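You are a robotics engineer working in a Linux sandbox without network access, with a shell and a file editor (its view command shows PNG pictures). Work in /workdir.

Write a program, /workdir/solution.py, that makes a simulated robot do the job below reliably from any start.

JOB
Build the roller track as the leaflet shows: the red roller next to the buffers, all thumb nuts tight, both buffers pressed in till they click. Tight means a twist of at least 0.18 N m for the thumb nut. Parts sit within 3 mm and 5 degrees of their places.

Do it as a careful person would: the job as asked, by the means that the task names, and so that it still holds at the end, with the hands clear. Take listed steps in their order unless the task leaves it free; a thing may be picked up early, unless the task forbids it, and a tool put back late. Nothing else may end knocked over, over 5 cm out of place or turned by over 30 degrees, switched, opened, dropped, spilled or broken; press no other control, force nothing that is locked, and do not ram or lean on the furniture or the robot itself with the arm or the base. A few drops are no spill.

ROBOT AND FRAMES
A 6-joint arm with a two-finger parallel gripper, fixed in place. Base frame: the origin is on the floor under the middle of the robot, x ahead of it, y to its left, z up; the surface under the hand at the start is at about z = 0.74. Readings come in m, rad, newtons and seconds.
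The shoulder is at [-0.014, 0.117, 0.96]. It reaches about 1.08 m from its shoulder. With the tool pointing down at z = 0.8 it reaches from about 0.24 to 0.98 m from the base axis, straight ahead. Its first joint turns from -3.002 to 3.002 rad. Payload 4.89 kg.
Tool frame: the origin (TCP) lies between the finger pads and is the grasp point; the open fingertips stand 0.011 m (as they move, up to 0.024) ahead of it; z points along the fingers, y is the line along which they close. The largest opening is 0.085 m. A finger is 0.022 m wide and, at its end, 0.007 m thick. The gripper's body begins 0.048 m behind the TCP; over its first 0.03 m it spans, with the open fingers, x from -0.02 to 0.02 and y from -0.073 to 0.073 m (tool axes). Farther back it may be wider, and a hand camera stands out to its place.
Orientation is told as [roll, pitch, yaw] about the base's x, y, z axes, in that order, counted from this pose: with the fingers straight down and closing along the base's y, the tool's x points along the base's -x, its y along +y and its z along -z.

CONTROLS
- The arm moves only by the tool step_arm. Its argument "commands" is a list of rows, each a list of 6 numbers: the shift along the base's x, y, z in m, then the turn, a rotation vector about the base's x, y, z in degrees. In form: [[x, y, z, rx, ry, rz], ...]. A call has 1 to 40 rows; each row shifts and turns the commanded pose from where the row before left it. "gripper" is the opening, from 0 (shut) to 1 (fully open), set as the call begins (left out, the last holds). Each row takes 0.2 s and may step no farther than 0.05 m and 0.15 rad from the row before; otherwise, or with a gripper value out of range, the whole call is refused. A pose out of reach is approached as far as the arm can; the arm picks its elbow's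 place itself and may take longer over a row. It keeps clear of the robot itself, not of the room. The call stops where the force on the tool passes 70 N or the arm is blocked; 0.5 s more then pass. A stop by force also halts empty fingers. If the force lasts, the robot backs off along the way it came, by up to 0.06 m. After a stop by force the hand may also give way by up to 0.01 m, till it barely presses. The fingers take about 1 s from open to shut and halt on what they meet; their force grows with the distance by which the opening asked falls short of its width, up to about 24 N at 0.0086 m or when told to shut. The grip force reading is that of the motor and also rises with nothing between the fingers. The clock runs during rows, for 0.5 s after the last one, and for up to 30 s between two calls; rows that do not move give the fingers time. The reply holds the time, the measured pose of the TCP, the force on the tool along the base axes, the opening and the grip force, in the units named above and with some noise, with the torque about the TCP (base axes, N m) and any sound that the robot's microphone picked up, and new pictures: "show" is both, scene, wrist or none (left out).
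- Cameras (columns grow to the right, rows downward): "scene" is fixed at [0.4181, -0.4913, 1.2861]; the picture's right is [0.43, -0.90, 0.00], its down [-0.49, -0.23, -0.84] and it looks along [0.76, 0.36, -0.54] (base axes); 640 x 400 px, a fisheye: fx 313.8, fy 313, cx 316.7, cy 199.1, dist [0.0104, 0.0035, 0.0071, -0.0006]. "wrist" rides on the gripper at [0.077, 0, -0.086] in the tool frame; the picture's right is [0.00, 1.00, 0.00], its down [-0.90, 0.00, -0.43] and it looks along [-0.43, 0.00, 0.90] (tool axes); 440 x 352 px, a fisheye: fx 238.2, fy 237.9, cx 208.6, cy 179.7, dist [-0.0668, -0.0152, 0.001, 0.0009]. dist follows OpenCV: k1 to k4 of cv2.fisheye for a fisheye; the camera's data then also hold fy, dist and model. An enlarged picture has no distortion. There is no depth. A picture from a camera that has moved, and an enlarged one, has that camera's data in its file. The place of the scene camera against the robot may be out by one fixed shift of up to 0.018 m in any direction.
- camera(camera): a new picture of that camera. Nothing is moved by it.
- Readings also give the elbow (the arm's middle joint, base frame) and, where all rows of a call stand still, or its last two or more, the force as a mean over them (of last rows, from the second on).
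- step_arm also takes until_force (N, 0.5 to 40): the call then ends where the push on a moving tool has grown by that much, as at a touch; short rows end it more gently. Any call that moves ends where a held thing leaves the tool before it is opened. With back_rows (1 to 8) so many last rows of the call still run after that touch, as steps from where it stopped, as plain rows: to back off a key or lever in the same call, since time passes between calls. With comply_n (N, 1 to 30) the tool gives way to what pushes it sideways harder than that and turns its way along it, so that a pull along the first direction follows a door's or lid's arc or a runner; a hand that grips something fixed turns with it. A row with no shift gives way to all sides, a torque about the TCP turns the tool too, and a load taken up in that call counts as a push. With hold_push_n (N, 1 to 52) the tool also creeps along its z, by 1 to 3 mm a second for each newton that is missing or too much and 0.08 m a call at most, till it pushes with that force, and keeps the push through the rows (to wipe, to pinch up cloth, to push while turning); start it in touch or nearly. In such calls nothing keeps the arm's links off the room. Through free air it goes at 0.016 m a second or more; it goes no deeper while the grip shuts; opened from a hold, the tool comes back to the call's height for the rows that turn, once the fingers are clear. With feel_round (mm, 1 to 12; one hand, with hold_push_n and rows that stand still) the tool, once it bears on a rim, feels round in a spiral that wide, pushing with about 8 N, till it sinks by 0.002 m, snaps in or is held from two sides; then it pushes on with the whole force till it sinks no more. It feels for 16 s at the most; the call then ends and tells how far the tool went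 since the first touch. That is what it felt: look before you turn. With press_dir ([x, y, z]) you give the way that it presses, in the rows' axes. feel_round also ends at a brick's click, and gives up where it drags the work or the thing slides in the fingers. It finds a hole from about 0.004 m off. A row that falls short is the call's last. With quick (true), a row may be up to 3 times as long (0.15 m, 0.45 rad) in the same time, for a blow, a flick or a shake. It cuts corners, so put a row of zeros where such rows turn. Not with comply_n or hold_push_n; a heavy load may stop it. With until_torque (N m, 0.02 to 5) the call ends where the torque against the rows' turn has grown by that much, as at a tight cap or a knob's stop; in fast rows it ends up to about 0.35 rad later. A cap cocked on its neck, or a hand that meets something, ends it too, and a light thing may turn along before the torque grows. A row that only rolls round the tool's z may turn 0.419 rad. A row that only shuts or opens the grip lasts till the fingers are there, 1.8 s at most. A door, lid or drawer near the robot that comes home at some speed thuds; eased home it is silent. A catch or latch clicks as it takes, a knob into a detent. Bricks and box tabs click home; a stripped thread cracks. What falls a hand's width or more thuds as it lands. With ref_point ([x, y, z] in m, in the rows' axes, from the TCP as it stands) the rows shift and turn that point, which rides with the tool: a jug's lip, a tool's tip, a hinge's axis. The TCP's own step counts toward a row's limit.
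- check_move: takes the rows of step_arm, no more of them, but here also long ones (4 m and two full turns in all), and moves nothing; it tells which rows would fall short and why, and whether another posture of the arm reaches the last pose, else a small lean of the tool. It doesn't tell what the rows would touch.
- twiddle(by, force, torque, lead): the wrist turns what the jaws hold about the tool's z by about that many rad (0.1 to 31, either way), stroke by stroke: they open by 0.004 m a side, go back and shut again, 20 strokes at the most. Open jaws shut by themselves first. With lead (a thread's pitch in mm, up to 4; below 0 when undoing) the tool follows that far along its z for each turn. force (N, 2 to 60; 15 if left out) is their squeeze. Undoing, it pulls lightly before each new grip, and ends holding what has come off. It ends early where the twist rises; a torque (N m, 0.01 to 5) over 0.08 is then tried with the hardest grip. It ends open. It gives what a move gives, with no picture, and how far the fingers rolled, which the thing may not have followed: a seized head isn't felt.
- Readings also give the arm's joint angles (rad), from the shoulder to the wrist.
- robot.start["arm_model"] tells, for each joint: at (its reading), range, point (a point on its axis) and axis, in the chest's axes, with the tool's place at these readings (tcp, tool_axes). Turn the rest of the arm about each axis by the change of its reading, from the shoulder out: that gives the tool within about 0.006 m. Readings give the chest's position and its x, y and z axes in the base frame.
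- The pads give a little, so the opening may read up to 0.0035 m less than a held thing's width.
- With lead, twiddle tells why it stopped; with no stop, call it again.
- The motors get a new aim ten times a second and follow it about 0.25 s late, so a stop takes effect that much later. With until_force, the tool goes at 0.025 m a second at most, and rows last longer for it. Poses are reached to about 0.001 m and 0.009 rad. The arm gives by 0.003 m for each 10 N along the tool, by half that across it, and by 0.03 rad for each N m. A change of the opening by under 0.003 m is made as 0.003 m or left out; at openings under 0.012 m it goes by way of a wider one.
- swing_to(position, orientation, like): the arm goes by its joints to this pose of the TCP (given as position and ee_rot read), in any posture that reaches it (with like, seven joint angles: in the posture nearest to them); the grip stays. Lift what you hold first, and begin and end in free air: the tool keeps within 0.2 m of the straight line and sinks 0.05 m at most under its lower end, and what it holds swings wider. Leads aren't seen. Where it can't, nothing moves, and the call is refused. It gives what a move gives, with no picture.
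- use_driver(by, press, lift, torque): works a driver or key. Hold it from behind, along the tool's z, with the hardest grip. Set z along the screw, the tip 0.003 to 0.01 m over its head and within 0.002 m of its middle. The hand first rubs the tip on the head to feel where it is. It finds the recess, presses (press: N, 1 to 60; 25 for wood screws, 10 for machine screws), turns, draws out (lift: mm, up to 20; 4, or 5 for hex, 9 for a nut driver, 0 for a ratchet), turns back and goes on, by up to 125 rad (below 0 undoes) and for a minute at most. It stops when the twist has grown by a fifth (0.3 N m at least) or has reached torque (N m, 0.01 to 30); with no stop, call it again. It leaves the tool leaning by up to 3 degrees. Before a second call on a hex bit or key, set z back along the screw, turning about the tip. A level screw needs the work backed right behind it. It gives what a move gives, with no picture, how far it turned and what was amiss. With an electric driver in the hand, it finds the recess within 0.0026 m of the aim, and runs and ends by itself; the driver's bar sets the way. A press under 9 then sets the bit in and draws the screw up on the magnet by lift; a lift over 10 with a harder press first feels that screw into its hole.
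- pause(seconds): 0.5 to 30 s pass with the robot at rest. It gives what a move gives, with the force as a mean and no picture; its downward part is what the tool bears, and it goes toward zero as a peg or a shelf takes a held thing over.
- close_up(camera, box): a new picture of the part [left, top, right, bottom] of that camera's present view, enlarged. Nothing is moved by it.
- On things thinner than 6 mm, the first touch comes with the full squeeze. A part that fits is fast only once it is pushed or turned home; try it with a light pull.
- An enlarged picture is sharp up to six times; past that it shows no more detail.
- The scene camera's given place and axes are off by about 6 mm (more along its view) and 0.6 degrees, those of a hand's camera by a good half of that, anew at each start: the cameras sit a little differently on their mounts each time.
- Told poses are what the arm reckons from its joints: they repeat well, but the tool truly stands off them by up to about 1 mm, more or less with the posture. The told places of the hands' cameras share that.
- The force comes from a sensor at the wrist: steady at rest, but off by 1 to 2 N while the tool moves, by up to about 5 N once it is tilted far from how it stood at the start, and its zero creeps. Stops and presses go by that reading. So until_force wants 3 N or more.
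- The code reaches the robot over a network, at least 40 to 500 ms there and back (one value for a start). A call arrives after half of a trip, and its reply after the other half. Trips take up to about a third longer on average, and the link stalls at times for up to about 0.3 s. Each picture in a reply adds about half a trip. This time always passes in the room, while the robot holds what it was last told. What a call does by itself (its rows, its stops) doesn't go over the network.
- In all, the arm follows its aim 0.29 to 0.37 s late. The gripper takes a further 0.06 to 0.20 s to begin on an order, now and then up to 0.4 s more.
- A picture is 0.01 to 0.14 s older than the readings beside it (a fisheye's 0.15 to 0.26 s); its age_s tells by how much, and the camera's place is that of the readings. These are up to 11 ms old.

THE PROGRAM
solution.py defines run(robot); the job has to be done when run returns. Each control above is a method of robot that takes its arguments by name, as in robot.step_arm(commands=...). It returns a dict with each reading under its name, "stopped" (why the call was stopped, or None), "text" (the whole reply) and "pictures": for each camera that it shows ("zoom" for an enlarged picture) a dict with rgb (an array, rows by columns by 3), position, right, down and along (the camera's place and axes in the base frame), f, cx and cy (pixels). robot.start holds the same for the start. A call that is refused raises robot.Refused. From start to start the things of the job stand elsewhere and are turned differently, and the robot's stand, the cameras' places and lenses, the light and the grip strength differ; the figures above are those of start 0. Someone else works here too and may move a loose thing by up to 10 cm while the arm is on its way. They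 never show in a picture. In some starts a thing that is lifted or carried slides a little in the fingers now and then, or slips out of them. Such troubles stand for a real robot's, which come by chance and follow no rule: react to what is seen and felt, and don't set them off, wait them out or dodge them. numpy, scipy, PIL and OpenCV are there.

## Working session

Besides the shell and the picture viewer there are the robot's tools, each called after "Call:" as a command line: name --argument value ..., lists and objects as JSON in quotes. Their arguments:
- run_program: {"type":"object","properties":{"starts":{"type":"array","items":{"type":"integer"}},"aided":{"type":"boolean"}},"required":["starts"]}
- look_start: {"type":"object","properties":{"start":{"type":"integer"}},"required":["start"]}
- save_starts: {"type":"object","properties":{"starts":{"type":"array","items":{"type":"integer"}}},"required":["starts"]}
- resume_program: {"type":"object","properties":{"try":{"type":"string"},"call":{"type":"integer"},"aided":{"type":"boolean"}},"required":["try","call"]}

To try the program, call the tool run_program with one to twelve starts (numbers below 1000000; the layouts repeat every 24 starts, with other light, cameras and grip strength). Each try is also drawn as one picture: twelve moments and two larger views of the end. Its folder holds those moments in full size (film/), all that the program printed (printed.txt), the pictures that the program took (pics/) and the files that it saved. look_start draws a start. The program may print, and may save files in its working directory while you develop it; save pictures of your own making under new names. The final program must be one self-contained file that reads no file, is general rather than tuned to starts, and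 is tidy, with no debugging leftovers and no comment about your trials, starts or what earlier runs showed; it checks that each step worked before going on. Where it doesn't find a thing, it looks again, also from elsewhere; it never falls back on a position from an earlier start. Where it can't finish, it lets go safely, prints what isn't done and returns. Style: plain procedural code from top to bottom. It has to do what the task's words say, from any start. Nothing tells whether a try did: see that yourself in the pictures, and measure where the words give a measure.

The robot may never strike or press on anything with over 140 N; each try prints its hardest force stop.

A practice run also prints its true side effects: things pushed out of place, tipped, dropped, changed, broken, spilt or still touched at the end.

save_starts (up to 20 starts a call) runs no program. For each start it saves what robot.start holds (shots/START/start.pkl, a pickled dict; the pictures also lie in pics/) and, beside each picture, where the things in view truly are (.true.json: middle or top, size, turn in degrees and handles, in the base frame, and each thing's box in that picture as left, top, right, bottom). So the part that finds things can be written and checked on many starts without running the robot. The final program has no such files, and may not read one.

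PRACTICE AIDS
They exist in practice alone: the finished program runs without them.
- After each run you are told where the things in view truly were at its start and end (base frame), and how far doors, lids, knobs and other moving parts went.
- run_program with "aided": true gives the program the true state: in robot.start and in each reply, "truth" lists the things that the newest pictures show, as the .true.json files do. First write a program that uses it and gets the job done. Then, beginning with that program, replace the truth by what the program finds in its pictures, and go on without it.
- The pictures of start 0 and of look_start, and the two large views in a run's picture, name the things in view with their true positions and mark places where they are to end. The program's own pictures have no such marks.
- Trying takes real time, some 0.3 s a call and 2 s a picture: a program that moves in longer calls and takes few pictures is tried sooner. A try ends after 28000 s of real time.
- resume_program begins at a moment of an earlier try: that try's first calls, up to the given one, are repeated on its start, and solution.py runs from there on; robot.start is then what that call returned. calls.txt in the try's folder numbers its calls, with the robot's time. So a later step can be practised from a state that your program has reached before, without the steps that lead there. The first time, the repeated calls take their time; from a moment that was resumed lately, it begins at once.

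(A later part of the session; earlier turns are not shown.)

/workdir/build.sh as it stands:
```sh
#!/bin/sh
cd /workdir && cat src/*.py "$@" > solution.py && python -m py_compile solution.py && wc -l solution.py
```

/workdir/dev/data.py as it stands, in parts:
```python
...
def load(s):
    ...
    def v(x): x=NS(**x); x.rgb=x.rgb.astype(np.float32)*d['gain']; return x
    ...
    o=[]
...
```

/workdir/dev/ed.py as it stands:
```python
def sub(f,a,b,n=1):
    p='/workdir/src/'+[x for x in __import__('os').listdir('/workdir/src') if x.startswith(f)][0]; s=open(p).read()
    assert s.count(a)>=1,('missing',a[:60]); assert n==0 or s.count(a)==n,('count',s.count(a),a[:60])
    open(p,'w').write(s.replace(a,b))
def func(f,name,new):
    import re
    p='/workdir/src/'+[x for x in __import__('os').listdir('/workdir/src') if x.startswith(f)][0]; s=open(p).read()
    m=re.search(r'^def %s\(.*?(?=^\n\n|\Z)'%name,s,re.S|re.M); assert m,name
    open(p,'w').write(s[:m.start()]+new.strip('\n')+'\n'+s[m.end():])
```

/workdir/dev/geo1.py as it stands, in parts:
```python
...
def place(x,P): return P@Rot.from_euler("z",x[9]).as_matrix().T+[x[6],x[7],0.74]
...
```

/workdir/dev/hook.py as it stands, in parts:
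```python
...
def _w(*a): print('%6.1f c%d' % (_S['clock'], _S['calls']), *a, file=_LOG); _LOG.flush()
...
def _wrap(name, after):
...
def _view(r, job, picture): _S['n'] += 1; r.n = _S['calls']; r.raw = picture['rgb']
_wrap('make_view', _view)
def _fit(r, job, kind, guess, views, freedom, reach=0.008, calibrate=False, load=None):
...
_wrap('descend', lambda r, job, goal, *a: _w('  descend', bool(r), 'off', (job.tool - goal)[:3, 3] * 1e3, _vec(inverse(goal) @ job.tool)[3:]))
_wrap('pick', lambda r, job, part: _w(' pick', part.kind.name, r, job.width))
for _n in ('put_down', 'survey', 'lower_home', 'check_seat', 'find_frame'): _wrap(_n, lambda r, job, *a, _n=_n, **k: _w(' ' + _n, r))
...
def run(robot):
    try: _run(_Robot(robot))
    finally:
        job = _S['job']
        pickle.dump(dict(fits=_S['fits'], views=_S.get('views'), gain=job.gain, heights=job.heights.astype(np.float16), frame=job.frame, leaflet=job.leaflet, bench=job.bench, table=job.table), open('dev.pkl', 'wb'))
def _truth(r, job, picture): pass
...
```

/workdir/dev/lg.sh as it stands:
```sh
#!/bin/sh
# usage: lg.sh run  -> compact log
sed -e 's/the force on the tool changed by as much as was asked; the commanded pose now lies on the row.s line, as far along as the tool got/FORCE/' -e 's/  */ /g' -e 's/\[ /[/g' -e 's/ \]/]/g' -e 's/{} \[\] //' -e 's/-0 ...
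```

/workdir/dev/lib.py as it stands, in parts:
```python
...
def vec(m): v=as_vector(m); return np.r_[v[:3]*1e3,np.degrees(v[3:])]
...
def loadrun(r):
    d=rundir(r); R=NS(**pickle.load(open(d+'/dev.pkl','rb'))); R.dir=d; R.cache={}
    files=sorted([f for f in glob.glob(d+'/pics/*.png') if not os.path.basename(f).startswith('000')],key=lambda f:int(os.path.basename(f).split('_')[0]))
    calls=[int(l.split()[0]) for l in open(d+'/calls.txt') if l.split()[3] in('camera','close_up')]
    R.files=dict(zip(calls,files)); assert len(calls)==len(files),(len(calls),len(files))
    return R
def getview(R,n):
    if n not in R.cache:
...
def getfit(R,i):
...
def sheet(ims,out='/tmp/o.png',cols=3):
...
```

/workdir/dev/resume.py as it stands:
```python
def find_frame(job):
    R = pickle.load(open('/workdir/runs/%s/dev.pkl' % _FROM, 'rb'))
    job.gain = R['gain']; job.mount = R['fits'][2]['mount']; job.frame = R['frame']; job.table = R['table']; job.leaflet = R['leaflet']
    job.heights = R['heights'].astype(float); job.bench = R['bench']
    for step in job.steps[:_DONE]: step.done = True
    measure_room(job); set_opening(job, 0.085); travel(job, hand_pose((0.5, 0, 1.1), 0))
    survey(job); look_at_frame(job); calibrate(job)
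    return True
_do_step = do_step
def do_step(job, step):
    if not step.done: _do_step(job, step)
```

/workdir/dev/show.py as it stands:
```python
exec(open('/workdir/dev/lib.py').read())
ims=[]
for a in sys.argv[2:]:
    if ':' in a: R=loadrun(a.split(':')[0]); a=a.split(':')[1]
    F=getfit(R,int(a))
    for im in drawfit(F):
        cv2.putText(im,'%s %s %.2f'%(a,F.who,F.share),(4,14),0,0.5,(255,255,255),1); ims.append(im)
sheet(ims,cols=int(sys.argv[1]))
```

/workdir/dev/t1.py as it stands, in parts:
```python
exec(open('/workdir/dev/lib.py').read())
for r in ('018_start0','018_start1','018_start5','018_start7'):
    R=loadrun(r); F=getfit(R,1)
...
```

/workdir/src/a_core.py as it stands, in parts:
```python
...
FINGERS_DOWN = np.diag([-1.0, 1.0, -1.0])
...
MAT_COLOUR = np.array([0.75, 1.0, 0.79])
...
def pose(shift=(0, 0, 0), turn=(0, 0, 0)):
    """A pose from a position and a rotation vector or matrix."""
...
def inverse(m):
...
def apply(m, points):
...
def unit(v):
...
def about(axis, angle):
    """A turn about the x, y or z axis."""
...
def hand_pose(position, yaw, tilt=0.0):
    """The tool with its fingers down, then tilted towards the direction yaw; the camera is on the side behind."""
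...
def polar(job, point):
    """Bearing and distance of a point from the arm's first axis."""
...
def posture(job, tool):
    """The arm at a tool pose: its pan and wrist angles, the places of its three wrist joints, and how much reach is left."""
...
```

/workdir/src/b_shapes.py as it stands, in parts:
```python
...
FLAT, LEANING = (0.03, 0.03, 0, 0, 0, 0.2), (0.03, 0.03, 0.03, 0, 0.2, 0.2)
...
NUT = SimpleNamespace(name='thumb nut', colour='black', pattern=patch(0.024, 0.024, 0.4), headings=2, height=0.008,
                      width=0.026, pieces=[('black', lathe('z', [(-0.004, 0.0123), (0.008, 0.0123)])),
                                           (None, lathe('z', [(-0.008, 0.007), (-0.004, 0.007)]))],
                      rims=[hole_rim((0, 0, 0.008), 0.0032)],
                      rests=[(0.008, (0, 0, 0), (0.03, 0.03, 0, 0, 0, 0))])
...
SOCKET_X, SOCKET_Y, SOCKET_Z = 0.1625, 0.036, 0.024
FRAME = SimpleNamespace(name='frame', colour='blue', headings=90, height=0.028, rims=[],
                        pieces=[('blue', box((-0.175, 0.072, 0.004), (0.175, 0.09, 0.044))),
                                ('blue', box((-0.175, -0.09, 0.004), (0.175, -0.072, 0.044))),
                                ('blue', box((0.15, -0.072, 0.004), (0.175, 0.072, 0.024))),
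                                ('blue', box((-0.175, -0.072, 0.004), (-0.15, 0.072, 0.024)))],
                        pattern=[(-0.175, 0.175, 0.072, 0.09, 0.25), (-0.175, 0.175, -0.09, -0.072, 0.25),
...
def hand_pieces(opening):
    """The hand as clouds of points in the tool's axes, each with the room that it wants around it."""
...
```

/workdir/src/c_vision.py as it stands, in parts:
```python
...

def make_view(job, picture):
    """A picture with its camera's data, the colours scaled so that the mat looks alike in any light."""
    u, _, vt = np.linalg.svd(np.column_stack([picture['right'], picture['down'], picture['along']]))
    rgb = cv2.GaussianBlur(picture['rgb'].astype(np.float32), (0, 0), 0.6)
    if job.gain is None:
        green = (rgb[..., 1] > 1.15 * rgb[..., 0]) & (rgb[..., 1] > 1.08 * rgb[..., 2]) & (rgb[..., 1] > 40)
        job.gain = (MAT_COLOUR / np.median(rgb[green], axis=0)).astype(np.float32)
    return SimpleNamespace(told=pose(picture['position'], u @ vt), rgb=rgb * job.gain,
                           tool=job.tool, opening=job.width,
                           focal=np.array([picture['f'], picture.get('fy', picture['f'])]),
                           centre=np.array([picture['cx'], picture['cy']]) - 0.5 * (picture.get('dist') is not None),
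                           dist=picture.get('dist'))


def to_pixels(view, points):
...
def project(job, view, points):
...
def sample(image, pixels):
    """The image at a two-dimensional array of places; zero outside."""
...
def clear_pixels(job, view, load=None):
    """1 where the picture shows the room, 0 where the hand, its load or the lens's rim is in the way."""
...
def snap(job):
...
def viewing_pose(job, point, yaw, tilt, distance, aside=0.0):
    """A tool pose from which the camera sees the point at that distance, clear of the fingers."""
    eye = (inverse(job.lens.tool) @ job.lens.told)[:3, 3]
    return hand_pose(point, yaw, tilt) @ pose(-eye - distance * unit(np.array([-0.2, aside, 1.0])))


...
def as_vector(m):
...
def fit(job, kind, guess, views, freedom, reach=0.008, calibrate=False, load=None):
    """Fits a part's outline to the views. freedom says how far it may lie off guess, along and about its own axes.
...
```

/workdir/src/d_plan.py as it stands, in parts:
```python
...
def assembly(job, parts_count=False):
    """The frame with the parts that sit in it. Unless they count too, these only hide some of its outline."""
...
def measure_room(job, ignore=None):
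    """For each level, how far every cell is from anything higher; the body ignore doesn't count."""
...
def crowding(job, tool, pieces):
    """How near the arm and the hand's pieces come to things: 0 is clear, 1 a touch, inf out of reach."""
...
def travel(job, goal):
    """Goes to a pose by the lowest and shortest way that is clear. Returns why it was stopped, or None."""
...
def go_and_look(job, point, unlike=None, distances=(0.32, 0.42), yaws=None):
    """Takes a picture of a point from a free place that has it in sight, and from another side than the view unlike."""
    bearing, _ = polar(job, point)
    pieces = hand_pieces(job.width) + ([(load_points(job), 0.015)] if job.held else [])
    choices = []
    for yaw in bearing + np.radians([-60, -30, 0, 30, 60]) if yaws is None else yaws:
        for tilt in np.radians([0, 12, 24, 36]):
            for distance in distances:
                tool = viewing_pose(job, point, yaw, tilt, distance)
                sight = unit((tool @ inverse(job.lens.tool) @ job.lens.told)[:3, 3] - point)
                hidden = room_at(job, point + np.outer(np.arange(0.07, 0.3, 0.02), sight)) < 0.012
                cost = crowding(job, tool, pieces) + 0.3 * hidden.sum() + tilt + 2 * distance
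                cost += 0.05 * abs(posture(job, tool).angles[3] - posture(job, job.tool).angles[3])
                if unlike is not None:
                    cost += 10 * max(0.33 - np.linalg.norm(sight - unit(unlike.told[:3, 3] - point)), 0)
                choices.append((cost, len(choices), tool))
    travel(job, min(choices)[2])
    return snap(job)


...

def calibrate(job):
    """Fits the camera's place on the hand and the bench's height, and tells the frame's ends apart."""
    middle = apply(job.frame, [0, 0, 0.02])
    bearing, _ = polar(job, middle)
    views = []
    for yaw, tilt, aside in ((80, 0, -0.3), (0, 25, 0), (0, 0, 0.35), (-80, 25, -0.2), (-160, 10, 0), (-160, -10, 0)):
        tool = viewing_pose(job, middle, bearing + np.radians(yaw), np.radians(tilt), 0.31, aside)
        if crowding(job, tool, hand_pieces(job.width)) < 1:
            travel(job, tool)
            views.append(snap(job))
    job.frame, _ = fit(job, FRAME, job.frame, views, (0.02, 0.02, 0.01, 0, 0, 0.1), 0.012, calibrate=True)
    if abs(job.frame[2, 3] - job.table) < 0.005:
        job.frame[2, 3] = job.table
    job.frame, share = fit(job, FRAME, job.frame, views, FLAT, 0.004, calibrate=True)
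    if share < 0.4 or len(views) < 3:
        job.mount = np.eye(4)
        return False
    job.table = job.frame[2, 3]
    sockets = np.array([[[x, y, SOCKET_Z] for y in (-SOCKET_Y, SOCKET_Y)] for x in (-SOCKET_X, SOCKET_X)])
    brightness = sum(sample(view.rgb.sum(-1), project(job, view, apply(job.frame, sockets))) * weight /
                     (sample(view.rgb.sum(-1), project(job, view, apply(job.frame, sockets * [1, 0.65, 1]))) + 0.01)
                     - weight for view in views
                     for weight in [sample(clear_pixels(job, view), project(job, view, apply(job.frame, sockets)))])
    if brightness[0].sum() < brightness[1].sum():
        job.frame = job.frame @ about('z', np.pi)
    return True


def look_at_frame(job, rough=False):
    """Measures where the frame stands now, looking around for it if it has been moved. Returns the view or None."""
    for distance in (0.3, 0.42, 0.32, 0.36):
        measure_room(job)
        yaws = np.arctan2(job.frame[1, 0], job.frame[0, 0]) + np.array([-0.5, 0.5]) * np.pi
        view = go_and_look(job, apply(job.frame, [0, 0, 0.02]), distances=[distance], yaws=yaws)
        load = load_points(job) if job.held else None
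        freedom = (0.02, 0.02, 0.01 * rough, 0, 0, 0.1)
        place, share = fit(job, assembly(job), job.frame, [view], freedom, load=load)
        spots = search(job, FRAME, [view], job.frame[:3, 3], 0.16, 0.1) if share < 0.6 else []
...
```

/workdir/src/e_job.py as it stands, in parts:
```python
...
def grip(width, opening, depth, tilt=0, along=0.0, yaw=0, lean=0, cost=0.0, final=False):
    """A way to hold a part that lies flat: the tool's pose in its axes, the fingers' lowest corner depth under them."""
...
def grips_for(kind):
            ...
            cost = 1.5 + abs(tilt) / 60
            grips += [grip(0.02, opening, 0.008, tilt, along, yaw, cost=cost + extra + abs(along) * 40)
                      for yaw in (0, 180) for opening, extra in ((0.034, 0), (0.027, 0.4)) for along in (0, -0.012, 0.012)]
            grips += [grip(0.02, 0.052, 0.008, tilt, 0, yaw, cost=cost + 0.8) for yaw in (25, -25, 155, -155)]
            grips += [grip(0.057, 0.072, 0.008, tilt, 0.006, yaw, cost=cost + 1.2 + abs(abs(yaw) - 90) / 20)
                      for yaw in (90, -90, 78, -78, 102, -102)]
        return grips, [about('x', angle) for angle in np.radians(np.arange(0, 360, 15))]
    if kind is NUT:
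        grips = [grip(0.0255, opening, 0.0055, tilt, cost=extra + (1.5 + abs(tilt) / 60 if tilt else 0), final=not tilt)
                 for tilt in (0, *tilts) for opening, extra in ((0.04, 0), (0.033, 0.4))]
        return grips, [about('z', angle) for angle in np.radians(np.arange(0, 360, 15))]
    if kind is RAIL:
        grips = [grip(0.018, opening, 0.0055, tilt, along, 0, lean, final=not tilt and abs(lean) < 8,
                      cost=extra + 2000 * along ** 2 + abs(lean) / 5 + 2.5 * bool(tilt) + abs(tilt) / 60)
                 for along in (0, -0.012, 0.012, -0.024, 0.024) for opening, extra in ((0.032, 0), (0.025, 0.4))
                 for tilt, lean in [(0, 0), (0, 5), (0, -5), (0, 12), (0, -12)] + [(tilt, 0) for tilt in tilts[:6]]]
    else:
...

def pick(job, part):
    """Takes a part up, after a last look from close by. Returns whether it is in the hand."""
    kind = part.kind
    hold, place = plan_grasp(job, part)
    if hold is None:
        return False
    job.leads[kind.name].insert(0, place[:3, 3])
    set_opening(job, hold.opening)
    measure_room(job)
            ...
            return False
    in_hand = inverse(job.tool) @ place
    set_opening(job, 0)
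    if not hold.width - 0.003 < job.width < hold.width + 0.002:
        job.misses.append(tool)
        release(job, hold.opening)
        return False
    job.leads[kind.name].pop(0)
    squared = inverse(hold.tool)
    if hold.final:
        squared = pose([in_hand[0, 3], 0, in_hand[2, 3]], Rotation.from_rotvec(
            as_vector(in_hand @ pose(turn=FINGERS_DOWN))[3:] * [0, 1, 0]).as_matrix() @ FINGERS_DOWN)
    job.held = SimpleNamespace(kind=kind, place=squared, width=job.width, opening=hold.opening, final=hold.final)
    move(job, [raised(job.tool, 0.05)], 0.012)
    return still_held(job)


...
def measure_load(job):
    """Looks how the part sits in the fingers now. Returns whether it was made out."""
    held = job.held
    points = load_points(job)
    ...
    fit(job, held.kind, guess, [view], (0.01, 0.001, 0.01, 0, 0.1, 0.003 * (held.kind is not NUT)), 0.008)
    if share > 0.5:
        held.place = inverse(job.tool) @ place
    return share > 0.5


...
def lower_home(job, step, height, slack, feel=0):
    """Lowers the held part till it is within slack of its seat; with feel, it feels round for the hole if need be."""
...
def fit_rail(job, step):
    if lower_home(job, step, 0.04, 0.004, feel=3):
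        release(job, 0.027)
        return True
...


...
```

```bash
cd /workdir && dev/lg.sh 020_start0 190 | grep -vE "search|FORCE|descend (False|True)|frame_in_place|look_at_frame" | awk '$1>=1150' | cut -d' ' -f3- | cut -c1-140 | head -75;  cat runs/020_start0/printed.txt | head
```

```text
reply {'fingers rolled': 15.708, 'strokes': 6} [] [0.6452, -0.2503, 0.8289] [0.6, -0.1, 1.1] 0.038
reply the twist at the wrist rose to the torque asked for {'fingers rolled': 3.526, 'strokes': 4} [] [0.6446, -0.2499, 0.8289] [0.5, 0.2, 0.
fit 60 check_seat thumb nut share 0.90 moved [-0.16 -0.37 0 0 0 1.43] at [645.34 -250.33 807.93]
check_seat True
STEP thumb nut True
fit 61 identify thumb nut share 0.88 moved [-0.68 0.21 0 0 0. 0.] at [716.82 277.71 747.93]
grasp cost 0.00 crowd 0.00 open 40 final True tilt 0 r 0.713 spare 0.214 [0. 0 18.48 0 0. 0.]
fit 62 pick thumb nut share 0.83 moved [0.04 0.44 0 0 0 -0.] at [716.74 278.14 747.93]
pick thumb nut True 0.0253
fit 64 measure_load thumb nut share 0.96 moved [0.09 1.14 0 0 0 0.] at [651.85 -48.58 838.43]
fit 65 measure_load thumb nut share 0.96 moved [0.76 1.05 -1.03 0 1.8 0.] at [652.47 -48.86 837.4]
true-est in tool axes [1.66 -0.94 -0.56] yaw 124.0 tilt 0 [0.831, 0.847]
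reply stopped in row 3: it sank and bears again, or is held from two sides; the commanded pose is now the measured one {'the tool went since
lower_home True
reply {'fingers rolled': 18.326, 'strokes': 7} [] [0.6514, -0.0502, 0.8275] [0.5, -0.4, 0.8] 0.038
reply {'fingers rolled': 15.708, 'strokes': 6} [] [0.65, -0.0501, 0.8246] [0.6, -0.4, 0.5] 0.0376
reply the twist at the wrist rose to the torque asked for {'fingers rolled': 3.979, 'strokes': 4} [] [0.6511, -0.0499, 0.8241] [0.4, -1.0, 0
fit 67 check_seat thumb nut share 0.91 moved [0.5 -0.08 0 0 0. 0.05] at [651.78 -49.89 807.93]
check_seat True
STEP thumb nut True
fit 68 identify thumb nut share 0.88 moved [0.53 -1.74 0 0. 0 0.] at [783.03 228.26 747.93]
grasp cost 0.00 crowd 0.00 open 40 final True tilt 0 r 0.758 spare 0.168 [0. 0 18.48 0 0. 0.]
fit 69 pick thumb nut share 0.82 moved [-0.14 0.34 0 0 0 -0.] at [782.89 228.59 747.93]
pick thumb nut True 0.0256
fit 71 measure_load thumb nut share 0.92 moved [-0.95 1.69 0 0 0 0.] at [485.26 -245.14 838.04]
fit 72 measure_load thumb nut share 0.93 moved [-0.36 1.61 -0.92 0 2.14 0.] at [484.79 -245.49 837.12]
true-est in tool axes [-0.14 -1.7 0.04] yaw -114.0 tilt 1 [0.83, 0.846]
reply stopped in row 3: it sank and bears again, or is held from two sides; the commanded pose is now the measured one {'the tool went since
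lower_home True
reply {'fingers rolled': 16.755, 'strokes': 6} [] [0.4821, -0.2446, 0.8309] [0.7, -0.6, 0.4] 0.038
reply {'fingers rolled': 15.708, 'strokes': 6} [] [0.4824, -0.2452, 0.8276] [0.9, -0.9, 1.3] 0.038
reply the twist at the wrist rose to the torque asked for {'fingers rolled': 5.323, 'strokes': 4} [] [0.4822, -0.2449, 0.8272] [0.2, -1.3, 0
fit 74 check_seat thumb nut share 0.75 moved [0.04 0.3 0 0 0 -0.18] at [482.4 -244.27 807.93]
check_seat True
STEP thumb nut True
fit 75 identify thumb nut share 0.86 moved [-1.73 -1.6 0 0 0. -0.] at [923.27 233.4 747.93]
grasp cost 0.00 crowd 0.08 open 40 final True tilt 0 r 0.894 spare 0.030 [0. 0 18.48 0 0. 0.]
fit 76 pick thumb nut share 0.87 moved [0.08 0.31 0 0. 0 -0.] at [923.35 233.72 747.93]
pick thumb nut True 0.0249
fit 78 measure_load thumb nut share 0.74 moved [-0.84 1.5 0 0 0 0.] at [490.07 -42.88 838.43]
fit 79 measure_load thumb nut share 0.83 moved [0.02 1.39 -1.35 0 2.44 -0.] at [490.73 -43.44 837.08]
true-est in tool axes [0.3 -1.52 0.44] yaw -49.0 tilt 1 [0.83, 0.846]
lower_home True
reply {'fingers rolled': 18.151, 'strokes': 7} [] [0.4887, -0.0449, 0.8307] [0.6, -0.8, 1.3] 0.038
reply {'fingers rolled': 15.708, 'strokes': 6} [] [0.4886, -0.0451, 0.8296] [0.4, -1.2, 1.3] 0.038
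reply the twist at the wrist rose to the torque asked for {'fingers rolled': 3.962, 'strokes': 4} [] [0.4886, -0.0451, 0.8285] [0.4, -0.5, 1
fit 81 check_seat thumb nut share 0.74 moved [0.53 0.04 0 0 0 0.15] at [489.55 -44.26 807.93]
check_seat True
STEP thumb nut True
fit 82 identify buffer share 0.63 moved [0.67 0.07 0 0 0. 1.24] at [744.33 -409.96 749.93]
fit 83 identify buffer share 0.85 moved [-1.42 -0.1 0 0 0 1.23] at [743.59 -409.85 749.93]
fit 84 identify buffer share 0.08 moved [8.35 4.26 -0.77 0 0 -0.] at [739.51 -409.32 769.09]
grasp cost 2.70 crowd 0.00 open 72 final False tilt 15 r 0.797 spare 0.094 [6. 0 11.69 0 0. -90.]
fit 85 pick buffer share 0.89 moved [0.47 -0.22 0 0. 0 0.02] at [744.02 -410.13 749.88]
pick buffer False 0.072
fit 86 identify buffer share 0.65 moved [-0.06 -0.71 0 0 0 0.75] at [745.18 -411.81 749.93]
fit 87 identify buffer share 0.86 moved [-0.39 0.71 0 0. 0 0.7] at [744.74 -411.74 749.93]
fit 88 identify buffer share 0.10 moved [35.54 -0.45 -3.91 0 0 -0.] at [746.64 -411.23 741.89]
grasp cost 2.70 crowd 0.00 open 72 final False tilt 0 r 0.799 spare 0.121 [6. 0 11.69 0 0. -90.]
fit 89 pick buffer share 0.85 moved [1.13 -0.3 0 0 0 -0.1] at [745.8 -412.21 749.93]
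pick buffer False 0.072
fit 90 identify buffer share 0.64 moved [-0.27 -0.34 0 0 0 0.45] at [747.83 -412.21 749.93]
fit 91 identify buffer share 0.85 moved [-0.24 0.35 0 0. 0 0.35] at [747.32 -412.12 749.93]
fit 92 identify buffer share 0.09 moved [35.93 -0.13 -4.65 0 0 -0.] at [749.71 -411.78 741.5]
grasp cost 2.70 crowd 0.00 open 72 final False tilt 15 r 0.801 spare 0.141 [6. 0 11.69 0 0. -90.]
fit 93 pick buffer share 0.84 moved [1.13 -0.34 0 0. 0 -0.22] at [748.38 -412.63 750.02]
pick buffer False 0.0724
fit 94 identify buffer share 0.64 moved [-0.69 0.84 0 0 0 -0.19] at [750.54 -413.44 749.93]
fit 95 identify buffer share 0.92 moved [0.18 -0.83 0 0. 0 -0.2] at [750.04 -413.35 749.93]
fit 96 identify buffer share 0.11 moved [36.13 1.22 -3.61 0 0 -0.] at [750.98 -412.92 741.3]
grasp cost 2.70 crowd 0.00 open 72 final False tilt 15 r 0.804 spare 0.137 [6. 0 11.69 0 0. 90.]
fit 97 pick buffer share 0.86 moved [-0.75 0.25 0 0 0 0.35] at [749.34 -412.98 749.87]
pick buffer False 0.072
fit 98 identify buffer share 0.64 moved [1.92 -1.34 0 0 0. -0.25] at [750.85 -413.35 749.93]
fit 99 identify buffer share 0.85 moved [-2.42 1.33 0 0 0 -0.35] at [750.35 -413.27 749.93]
Not done: buffer, buffer
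```

```bash
cd /workdir && sed -i "s/    R.files=dict(zip(calls,files)); assert.*/    if len(calls)!=len(files) or os.path.exists(d+'\/log.txt') and int(open(d+'\/log.txt').read().split()[1][1:])==0 and 0: pass\n    R.files=dict(zip(calls,files)); R.nfiles=(len(calls),len(files))/" dev/lib.py; head -3 runs/020_start0/calls.txt; ls runs/020_start0/pics | head -8; grep -cE "camera|close_up" runs/020_start0/calls.txt; ls runs/020_start0/pics/*.png | wc -l
```

```text
1 0.3 s camera
2 1.2 s camera
3 4.7 s step_arm
230_zoom.json
230_zoom.png
231_wrist.json
231_wrist.png
234_wrist.json
234_wrist.png
236_wrist.json
236_wrist.png
208
136
```

```bash
cd /workdir && python - <<'E'
p='dev/lib.py'; s=open(p).read()
a=s.index("    calls=[int(l.split()[0])"); b=s.index("    return R\n")
s=s[:a]+"""    lines=[l.split() for l in open(d+'/calls.txt')]
    calls=[int(l[0]) for l in lines if l[3] in('camera','close_up')]
    off=R.__dict__.get('ncalls') and len(lines)-R.ncalls or (193 if '020_' in d else 0)
    calls=[c-off for c in calls if c>off]
    R.files=dict(zip(calls,files[-len(calls):]))
"""+s[b:]
open(p,'w').write(s)
p='dev/hook.py'; s=open(p).read()
s=s.replace("dict(fits=_S['fits'],","dict(ncalls=_S['calls'], fits=_S['fits'],")
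s=s.replace("_wrap('pick', lambda","_wrap('set_opening', lambda r, job, w: w == 0 and _w('  shut', job.width))\n_wrap('pick', lambda")
open(p,'w').write(s)
E
cat > dev/t2.py <<'E'
exec(open('/workdir/dev/lib.py').read())
ims=[]
for r,i in (('020',6),('020',42),('020',71),('018_start1',87),('018_start7',61),('018_start7',95),('018_start5',66),('018_start1',14)):
    R=loadrun(r); F=getfit(R,i); v=F.views[0]
    # rectify onto the tool plane x=0.011 (near face of the pads)
    y,z=np.meshgrid(np.arange(-0.026,0.026,0.00013),np.arange(0.03,-0.022,-0.00013))
    P=apply(v.tool,np.dstack([np.full_like(y,0.011),y,z]))
    im=sample(np.clip(255*(v.raw/255.)**0.5,0,255).astype(np.uint8)[...,::-1].copy(),project(F.job,v,P))
    for yy in (0,-v.opening/2,v.opening/2): c=int(round((yy+0.026)/0.00013)); im[::4,c]=(0,0,255)
    cv2.putText(im,'%s %d'%(r,i),(4,14),0,.5,(0,0,255)); ims.append(im)
sheet(ims,cols=4)
E
python dev/t2.py
```

```text
(no output)
```

View /tmp/o.png

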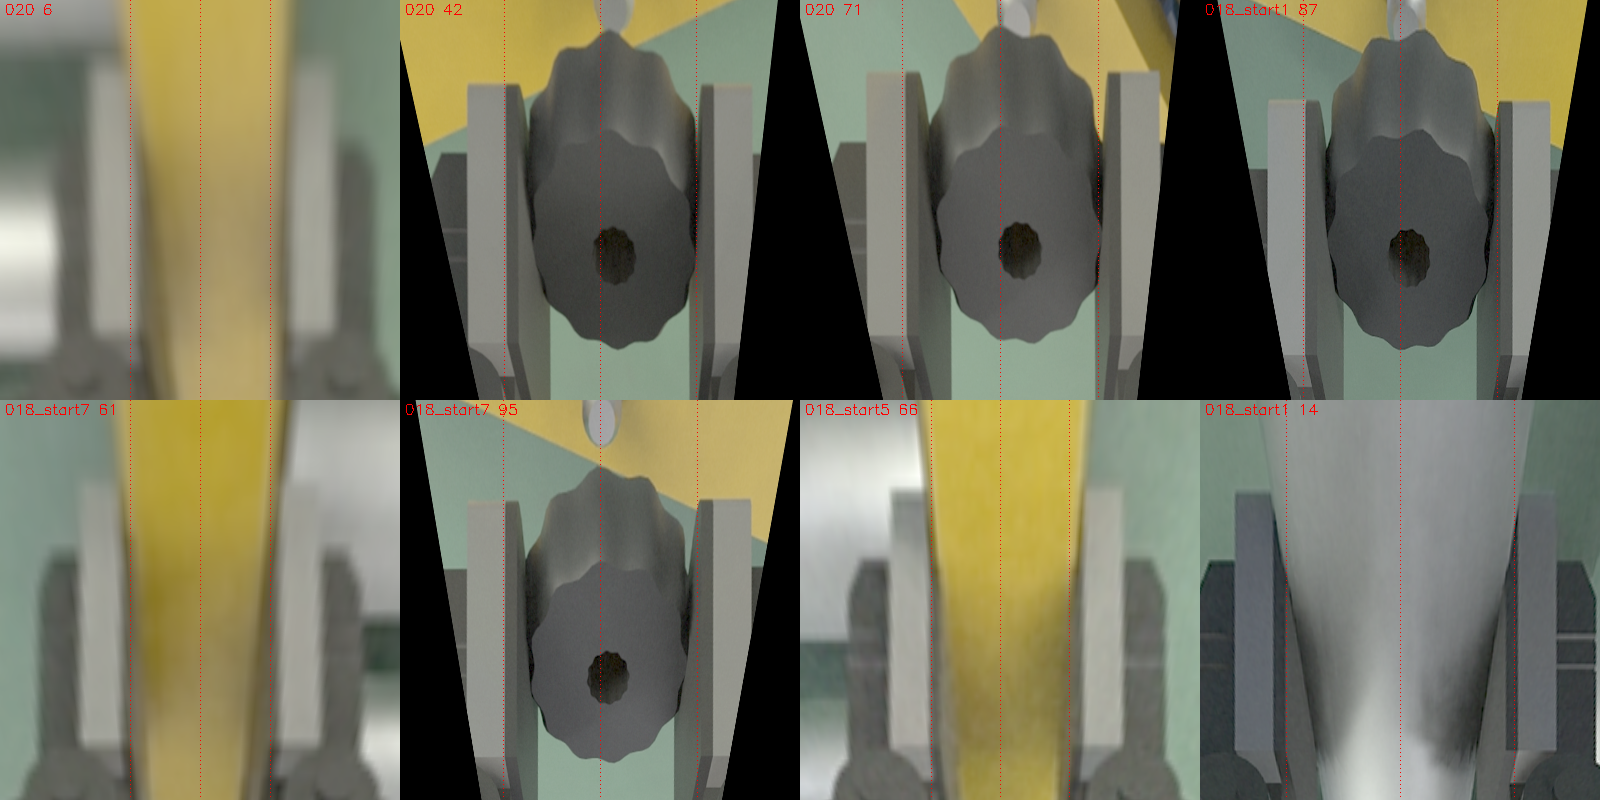

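```bash
cd /workdir && cat > dev/t3.py <<'E'
exec(open('/workdir/dev/lib.py').read())
R=loadrun('018_start1')
ref=None
for i,f in enumerate(R.fits[:100]):
    if f['who'] in('measure_load',):
        v=R.views[f['views'][0]]; rel=inverse(v['tool'])@v['told']; w=R.views[R.fits[i-1]['views'][0]]
        if ref is None: ref=rel
        print(i,f['kind'][:5],vec(inverse(ref)@rel),'y %.2f'%vec(inverse(f['guess'])@f['place'])[1],'f %.1f'%v['focal'][0],v['centre'], 'cam z dir',v['tool'][:2,1], 'roll %.2f'%posture(NS(shoulder=np.array([-0.014,0.117,0.96])),v['tool']).angles[3])
E
python dev/t3.py; cat runs/018_start1/pics/$(ls runs/018_start1/pics | grep zoom.json | sed -n 20p); python - <<'E'
import pickle
s=pickle.load(open('/workdir/shots/1/start.pkl','rb')); print(s['arm_model'])
E
```

```text
7 steel [ 0.  0.  0. -0.  0. -0.] y 1.04 f 193.1 [227.1 274.4] cam z dir [0.92 0.38] roll -0.30
14 steel [-1.74 -0.67 -0.13  0.01 -0.09 -0.01] y -0.49 f 435.8 [225.4 202.1] cam z dir [-0.92 -0.39] roll 2.78
21 steel [ 0.13  0.02  0.26 -0.01 -0.02  0.04] y 1.22 f 205.9 [225.6 279.8] cam z dir [0.92 0.38] roll -0.46
28 steel [-1.46 -1.08  0.16  0.01 -0.05  0.  ] y -0.30 f 197.0 [227.1 272.4] cam z dir [-0.92 -0.39] roll 2.62
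38 steel [-0.19  0.05  0.48  0.    0.04  0.06] y 0.87 f 191.8 [227.2 274.9] cam z dir [0.92 0.39] roll -0.58
45 red r [-1.37 -0.68  0.08  0.01 -0.11 -0.03] y -0.50 f 191.8 [227.2 275.7] cam z dir [-0.92 -0.38] roll 2.50
54 guide [-0.67 -1.24 -0.28  0.02  0.01  0.  ] y 0.41 f 171.0 [226.2 282.9] cam z dir [ 0.38 -0.92] roll -2.01
57 guide [-0.56 -1.24 -0.45  0.04  0.01  0.05] y 0.22 f 167.5 [221.6 279.3] cam z dir [ 0.38 -0.92] roll -2.01
60 guide [-0.22 -1.1  -0.26  0.02 -0.05  0.07] y 0.22 f 167.6 [218.6 278.5] cam z dir [ 0.39 -0.92] roll -2.01
65 guide [-0.42 -1.13 -0.08 -0.01  0.01 -0.04] y 0.45 f 128.3 [275. 275.] cam z dir [ 0.39 -0.92] roll -2.01
68 guide [-1.08  0.36  0.44 -0.03 -0.01 -0.  ] y -0.35 f 166.3 [223.2 278. ] cam z dir [-0.39  0.92] roll 1.14
77 guide [-0.57 -1.31 -0.33  0.03 -0.01  0.02] y 0.27 f 128.3 [275. 275.] cam z dir [ 0.38 -0.93] roll -2.13
80 guide [-1.48  0.23  0.41 -0.05 -0.03 -0.02] y -0.53 f 127.7 [273.6 273.6] cam z dir [-0.38  0.92] roll 1.02
87 thumb [-0.14 -0.04  0.39 -0.08 -0.02  0.  ] y 0.80 f 1134.6 [225.6  42.4] cam z dir [0.79 0.61] roll -0.04
95 thumb [ 0.14 -0.13  0.41 -0.04 -0.02  0.01] y 0.80 f 1120.8 [228.2  41.5] cam z dir [0.92 0.38] roll -0.31
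99 thumb [-0.13  0.1   0.35 -0.1   0.04  0.  ] y 1.23 f 1120.8 [228.2  41.5] cam z dir [0.79 0.61] roll -0.04
{"position": [0.6092, -0.2566, 1.0549], "right": [-0.924, -0.3823, -0.0005], "down": [-0.3452, 0.8336, 0.4313], "along": [-0.1645, 0.3987, -0.9022], "f": 453.1, "cx": 283.5, "cy": 395.3, "age_s": 0.185}{'at': [-0.64612, 0.12235, 0.0, 1.62001, 1.74289, 1.57149, -0.64612], 'range': [[-2.96706, 2.96706], [-1.65806, 1.95477], [0.0, 0.0], [0.03491, 2.86234], [-1.15192, 4.76475], [-2.96706, 2.96706], [-3.05433, 3.05433]], 'point': [[0.06, 0.0, 0.0], [0.1431, 0.1102, 0.0], [0.1431, 0.1102, 0.0], [0.1056, -0.0256, 0.4218], [0.414, -0.2582, 0.3549], [0.4905, -0.1568, 0.3549], [0.5703, -0.2171, 0.255]], 'axis': [[0.0, 0.0, 1.0], [0.6021, 0.7984, 0.0], [0.0, 0.0, 0.0], [0.6021, 0.7984, 0.0], [-0.6021, -0.7984, 0.0], [-0.7984, 0.6021, -0.0006], [0.0, -0.001, -1.0]], 'slides': [False, False, False, False, False, False, False], 'tcp': [0.5703, -0.2173, 0.1129], 'tool_axes': [[-1.0, 0.0001, 0.0], [0.0001, 1.0, -0.001], [0.0, -0.001, -1.0]]}
```

```bash
cd /workdir && cat > dev/t1.py <<'E'
exec(open('/workdir/dev/lib.py').read())
for r in ('018_start0','018_start1','018_start5','018_start7'):
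  for shift in (0.5,):
    R=loadrun(r); eye=None
    for n,v in sorted(R.views.items()):
        if eye is None: eye=(inverse(v['tool'])@v['told'])[:3,3]
        v['told']=v['told'].copy(); v['told'][:3,3]=apply(v['tool'],eye)
        if v['dist'] is not None: v['centre']=v['centre']-shift
    F=getfit(R,1)
    job=F.job; job.mount=np.eye(4); p=F.guess
    p,s=fit(job,FRAME,p,F.views,(0.02,0.02,0.01,0,0,0.1),0.012,calibrate=True); z=p[2,3]; p[2,3]=0.74
    p,s=fit(job,FRAME,p,F.views,FLAT,0.004,calibrate=True)
    print(r,shift,'%.2f'%s,'z %.1f'%(z*1e3),p[:3,3]*1e3,vec(job.mount))
    L=[]
    for i,f in enumerate(R.fits):
        if f['who']=='look_at_frame' and i>3 and len(L)<10:
            G=getfit(R,i); G.job.mount=job.mount; a,sa=fit(G.job,G.kind,p,G.views,FLAT,0.004,load=G.load); L.append(vec(inverse(p)@a)[[0,1,5]])
    print('  frame looks mean',np.mean(L,0),'sd',np.std(L,0))
    out=[]
    for i,f in enumerate(R.fits):
        if f['who']=='measure_load' and R.fits[i-2]['who']=='pick':
            G=getfit(R,i); G.job.mount=job.mount
            a,sa=fit(G.job,G.kind,G.guess,G.views,(0.01,0.001,0,0,0,0.003*(G.kind is not NUT)),0.004)
            out.append('%s %.1f'%(G.kind.name[:1],vec(inverse(G.guess)@a)[1]))
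    print('  ',' '.join(out))
E
python dev/t1.py
```

```text
018_start0 0.5 0.72 z 740.0 [ 566.95 -147.57  740.  ] [ 5.    1.22 -4.88  0.11 -0.3   0.3 ]
  frame looks mean [0.47 0.34 0.04] sd [0.17 0.26 0.05]
   s 0.2 s 0.2 s 0.4 s 0.4 s 0.3 r 0.1 g -0.0 g 0.7 t 0.5 t 0.5 t 0.2 t 0.5 t 0.4 t 0.5 t 0.6 t 0.5
018_start1 0.5 0.74 z 740.1 [ 584.18 -201.35  740.  ] [-0.17  4.03  9.46  0.18 -0.44  0.05]
  frame looks mean [0.03 0.28 0.06] sd [0.27 0.31 0.14]
   s 0.1 s -0.0 s 0.1 s -0.0 s 0.1 r -0.4 g 0.1 g -0.1 g -0.2 t 0.0 t 0.1 t 0.5 t 0.3 t 0.2 t 0.1 t 0.3 t 0.1
018_start5 0.5 0.65 z 739.9 [ 524.45 -164.51  740.  ] [ 1.74  3.15 -4.18  0.11 -0.18 -0.15]
  frame looks mean [-0.32 -0.12 -0.06] sd [0.18 0.37 0.17]
   s 0.7 s 0.5 s 0.5 s 0.8 s 0.6 s 0.5 r 0.6 g 0.8 g 1.0 t 0.9 t 0.9 t 0.8 t 0.8 t 1.1
018_start7 0.5 0.77 z 741.0 [ 594.53 -245.74  740.  ] [-0.83  1.69  6.12 -0.34 -0.02 -0.24]
  frame looks mean [-0.28 -0.38  0.03] sd [0.38 0.65 0.02]
   s 0.8 s 0.1 s 0.6 s 0.8 s 1.4 r 0.6 g 0.0 g 0.6 g 0.3 t 0.9 t 1.1 t 0.6 t 0.7 t 0.9 t 1.9
```

```bash
cd /workdir && dev/lg.sh 020_start0 260 | awk '{c=substr($2,2)+0} c>=125 && c<=146' | cut -d' ' -f3-; python dev/show.py 3 020:83 85 89
```

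```text
c125 pick guide rail True 0.0181
c128 fit 29 frame_in_place assembly share 0.89 moved [-1.12 -1.61 0 0 0 -0.14] at [569.01 -147.87 739.93]
c129 fit 30 measure_load guide rail share 0.93 moved [0.98 0.54 0 0 0 -0.17] at [485.55 -143.46 831.94]
c129 fit 31 measure_load guide rail share 0.93 moved [1.12 0.55 2.3 0 -0.93 -0.17] at [485.56 -143.32 834.24]
c129 true-est in tool axes [-0.47 -0.43 -0.07] yaw 88.0 tilt 0 [0.824, 0.84]
c130 reply stopped in row 5: FORCE [0.4863, -0.1558, 0.8368] [0.3, -0.2, 1.5] 0.0181
c130 descend True off [-0.36 1.01 33.2] [-0.17 0 -0.03]
c131 reply stopped in row 3: it sank and bears again, or is held from two sides; the commanded pose is now the measured one {'the tool went since the first touch': [-0.0005, -0.0013, -0.0223]} [] [0.4862, -0.1571, 0.8147] [0.7, -0.2, 1.0] 0.0181
c134 fit 32 look_at_frame assembly share 0.73 moved [-0.65 0.21 0 0. 0 -0.18] at [567.21 -147.34 739.93]
c137 fit 33 frame_in_place assembly share 0.86 moved [-0.22 -2.04 0 0. 0 0.05] at [569.24 -147.63 739.93]
c140 fit 34 look_at_frame assembly share 0.73 moved [0.03 0.28 0 0. 0 -0.] at [566.93 -147.31 739.93]
c143 fit 35 measure_load guide rail share 0.94 moved [-0.78 0.97 0 0 0 -0.14] at [486.46 -143.76 831.87]
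c143 fit 36 measure_load guide rail share 0.94 moved [-0.5 1.22 3.89 0 -1.49 -0.05] at [486.71 -144.03 835.76]
c143 true-est in tool axes [-1.29 -1.42 -0.13] yaw -92.0 tilt 0 [0.823, 0.841]
c145 reply stopped in row 4: FORCE [0.4852, -0.1331, 0.8142] [0.3, 0.6, 1.4] 0.0181
c145 descend True off [0.39 -0.48 10.6] [-0.06 0 0.]
c145 lower_home True
```

View /tmp/o.png

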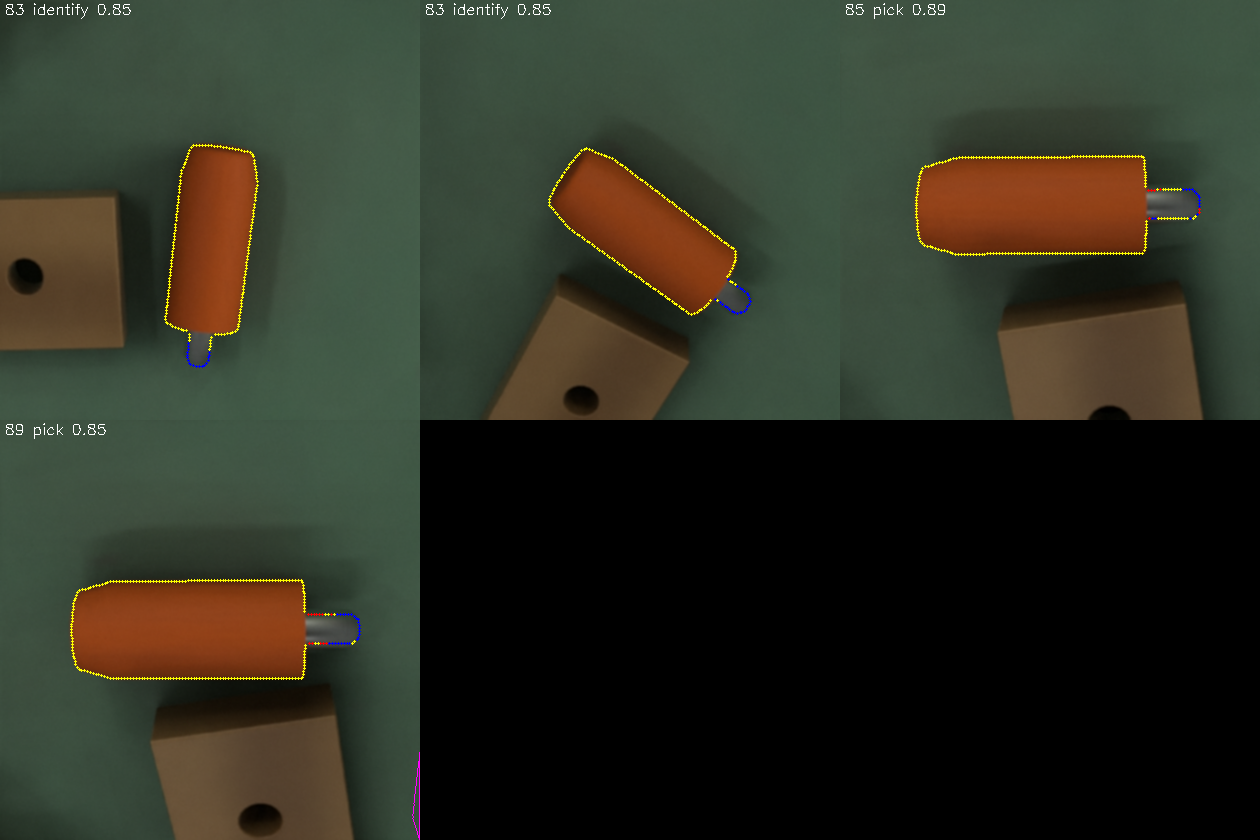

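```bash
cd /workdir && python - <<'E'
exec(open('/workdir/dev/ed.py').read())
func('c','make_view','''
def make_view(job, picture):
    """A picture with its camera's data. The first picture sets the camera's place on the hand and the colour balance."""
    u, _, vt = np.linalg.svd(np.column_stack([picture['right'], picture['down'], picture['along']]))
    rgb = cv2.GaussianBlur(picture['rgb'].astype(np.float32), (0, 0), 0.6)
    if job.gain is None:
        green = (rgb[..., 1] > 1.15 * rgb[..., 0]) & (rgb[..., 1] > 1.08 * rgb[..., 2]) & (rgb[..., 1] > 40)
        job.gain = (MAT_COLOUR / np.median(rgb[green], axis=0)).astype(np.float32)
        job.eye = apply(inverse(job.tool), picture['position'])
    dist = picture.get('dist')
    return SimpleNamespace(told=pose(apply(job.tool, job.eye), u @ vt), rgb=rgb * job.gain, tool=job.tool,
                           opening=job.width, focal=np.array([picture['f'], picture.get('fy', picture['f'])]),
                           centre=np.array([picture['cx'], picture['cy']]) - (0 if dist is None else 0.5), dist=dist)
''')
sub('c',"""    eye = (inverse(job.lens.tool) @ job.lens.told)[:3, 3]
    return hand_pose(point, yaw, tilt) @ pose(-eye - distance""","""    return hand_pose(point, yaw, tilt) @ pose(-job.eye - distance""")
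sub('d',"unit((tool @ inverse(job.lens.tool) @ job.lens.told)[:3, 3] - point)","unit(apply(tool, job.eye) - point)")
func('d','calibrate','''
def calibrate(job):
    """Fits the camera's place on the hand and the bench's height, and tells the frame's ends apart."""
    middle = apply(job.frame, [0, 0, 0.02])
    bearing, _ = polar(job, middle)
    views = []
    for yaw, tilt, distance, aside in ((80, 0, 0.31, -0.3), (80, 10, 0.2, 0), (0, 25, 0.31, 0), (0, 0, 0.42, 0.3),
                                       (-80, 25, 0.31, -0.2), (-100, 0, 0.2, 0), (-160, -10, 0.31, 0)):
        tool = viewing_pose(job, middle, bearing + np.radians(yaw), np.radians(tilt), distance, aside)
        if crowding(job, tool, hand_pieces(job.width)) < 1:
            travel(job, tool)
            views.append(snap(job))
    if len(views) < 3:
        return False
    job.frame, _ = fit(job, assembly(job), job.frame, views, (0.02, 0.02, 0.01, 0, 0, 0.1), 0.012, calibrate=True)
    if abs(job.frame[2, 3] - job.table) < 0.005:
        job.frame[2, 3] = job.table
    job.frame, share = fit(job, assembly(job), job.frame, views, FLAT, 0.004, calibrate=True)
    if share < 0.4:
        job.mount = np.eye(4)
        return False
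    job.table = job.frame[2, 3]
    if socket_contrast(job, views, -SOCKET_X) > socket_contrast(job, views, SOCKET_X):
        job.frame = job.frame @ about('z', np.pi)
    return True


def socket_contrast(job, views, x):
    """How much darker the places for two sockets in the frame's end bar at x look than the bar beside them."""
    points = apply(job.frame, [[[x, side * y, SOCKET_Z] for side in (-1, 1)] for y in (SOCKET_Y, 0.65 * SOCKET_Y)])
    total = 0.0
    for view in views:
        pixels = project(job, view, points)
        socket, bar = sample(view.rgb.sum(-1), pixels) + 0.01
        total += (sample(clear_pixels(job, view), pixels).min(0) * (1 - socket / bar)).sum()
    return total
''')
sub('e',"""    if share > 0.5:
        held.place = inverse(job.tool) @ place
    return share > 0.5
""","""    if share > 0.5:
        held.place = between_pads(inverse(job.tool) @ place)
    return share > 0.5
""")
sub('e',"""    squared = inverse(hold.tool)
    if hold.final:
        squared = pose([in_hand[0, 3], 0, in_hand[2, 3]], Rotation.from_rotvec(
            as_vector(in_hand @ pose(turn=FINGERS_DOWN))[3:] * [0, 1, 0]).as_matrix() @ FINGERS_DOWN)
""","""    squared = between_pads(in_hand) if hold.final else inverse(hold.tool)
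""")
sub('e','''def pick(job, part):''','''def between_pads(place):
    """A part's pose in the tool's axes once the pads have centred and squared it."""
    pitch = as_vector(place @ pose(turn=FINGERS_DOWN))[4]
    return pose(place[:3, 3] * [1, 0, 1]) @ about('y', pitch) @ pose(turn=FINGERS_DOWN)


def pick(job, part):''')
sub('e',"lower_home(job, step, 0.04, 0.004, feel=3)","lower_home(job, step, 0.04, 0.008, feel=3)")
sub('e',"grip(0.0255, opening, 0.0055, tilt,","grip(0.0255, opening, 0.0055 if tilt else 0.0045, tilt,")
E
cat >> dev/hook.py <<'E'
def _save(r, job, step):
    if _S.get('saved_survey') != job.surveys:
        _S['saved_survey'] = job.surveys
        pickle.dump([{k: (x.astype(np.float16) if k == 'rgb' else x) for k, x in vars(v).items() if k != 'raw'} for v in job.views], open('views%d.pkl' % job.surveys, 'wb'))
    st = {k: getattr(job, k) for k in ('gain', 'eye', 'mount', 'frame', 'table', 'leaflet', 'bench', 'leads', 'surveys')}
    st['heights'] = job.heights.astype(np.float32); st['done'] = [s.done for s in job.steps]
    import zlib; open('state%d.pkl' % sum(st['done']), 'wb').write(zlib.compress(pickle.dumps(st), 1))
_wrap('do_step', _save)
E
cat > dev/restore.py <<'E'
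def find_frame(job):
    import zlib
    st = pickle.loads(zlib.decompress(open('/workdir/runs/%s/state%d.pkl' % (_FROM, _DONE), 'rb').read()))
    for step, d in zip(job.steps, st.pop('done')): step.done = d
    vars(job).update(st); job.heights = np.round(job.heights.astype(float), 4)
    job.views = [SimpleNamespace(**{**v, 'rgb': v['rgb'].astype(np.float32)}) for v in pickle.load(open('/workdir/runs/%s/views%d.pkl' % (_FROM, job.surveys), 'rb'))]
    job.lens = snap(job); measure_room(job); job.misses = []
    return True
_do_step = do_step
def do_step(job, step):
    if not step.done: _do_step(job, step)
E
sed -i 's/    survey(job); look_at_frame(job); calibrate(job)/    job.lens = snap(job); survey(job); look_at_frame(job); calibrate(job); _save(0, job, 0)/' dev/resume.py
cat > dev/exp2.py <<'E'
_FROM, _DONE = '020_start0', 12
E
./build.sh dev/hook.py dev/resume.py dev/exp2.py; dev/lg.sh 020_start0 | grep "STEP thumb" | tail -1
```

```text
1240 solution.py
1861.7 c327 STEP thumb nut True
```

Call:
resume_program --try "020_start0" --call 520 --aided true

```text
start 0: the program ran to its end; ended at 2634 s after 317 calls; force stops 0; side effects: none; picture: runs/021_start0/film.png
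truly, at the start (base frame, m): track frame middle [0.567, -0.148, 0.775], turned 88.0 degrees; steel roller middle [0.538, 0.294, 0.766], turned -87.0 degrees; steel roller middle [0.665, 0.14, 0.755], turned -88.0 degrees; steel roller middle [0.548, -0.422, 0.766], turned -55.0 degrees; steel roller middle [0.582, -0.471, 0.766], turned -55.0 degrees; steel roller middle [0.616, -0.521, 0.766], turned -55.0 degrees; red roller middle [0.541, 0.234, 0.766], turned -87.0 degrees; guide rail middle [0.712, -0.127, 0.748], turned -84.0 degrees; guide rail middle [0.792, -0.214, 0.748], turned -91.0 degrees; thumb nut middle [0.683, 0.062, 0.748], turned -62.0 degrees; thumb nut middle [0.923, 0.233, 0.748], turned -17.0 degrees; thumb nut middle [0.782, 0.228, 0.748], turned 23.0 degrees; thumb nut middle [0.716, 0.277, 0.748], turned 157.0 degrees; rubber buffer middle [0.748, -0.411, 0.75], turned 172.0 degrees; rubber buffer middle [0.934, -0.456, 0.75], turned -22.0 degrees; red lead middle [0.548, 0.529, 0.743]
truly, at the end (base frame, m): track frame middle [0.566, -0.148, 0.775], turned 88.0 degrees; steel roller middle [0.563, -0.273, 0.776], turned -92.0 degrees; steel roller middle [0.564, -0.222, 0.776], turned -92.0 degrees; steel roller middle [0.564, -0.173, 0.776], turned 88.0 degrees; steel roller middle [0.569, -0.123, 0.776], turned -92.0 degrees; steel roller middle [0.569, -0.072, 0.776], turned -92.0 degrees; red roller middle [0.57, -0.022, 0.776], turned 88.0 degrees; guide rail middle [0.648, -0.151, 0.792], turned -92.0 degrees; guide rail middle [0.485, -0.146, 0.792], turned -92.0 degrees; thumb nut middle [0.644, -0.25, 0.808], turned -121.0 degrees; thumb nut middle [0.489, -0.045, 0.808], turned -77.0 degrees; thumb nut middle [0.482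, -0.245, 0.808], turned -145.0 degrees; thumb nut middle [0.65, -0.05, 0.808], turned 92.0 degrees; rubber buffer middle [0.748, -0.413, 0.75], turned -98.0 degrees; rubber buffer middle [0.751, -0.033, 0.75], turned -10.0 degrees; blue plug middle [0.612, 0.691, 0.747], turned 0.0 degrees
truly, parts that move: label remover bottle trigger turns from 0 (shut) to 20 (open) degrees: -0 at the start, -0 to -0 on the way, -0 at the end; paper lid turns from 0 (shut) to 100 (open) degrees: -0 at the start, -0 to -0 on the way, -0 at the end
Not done: buffer, buffer
```

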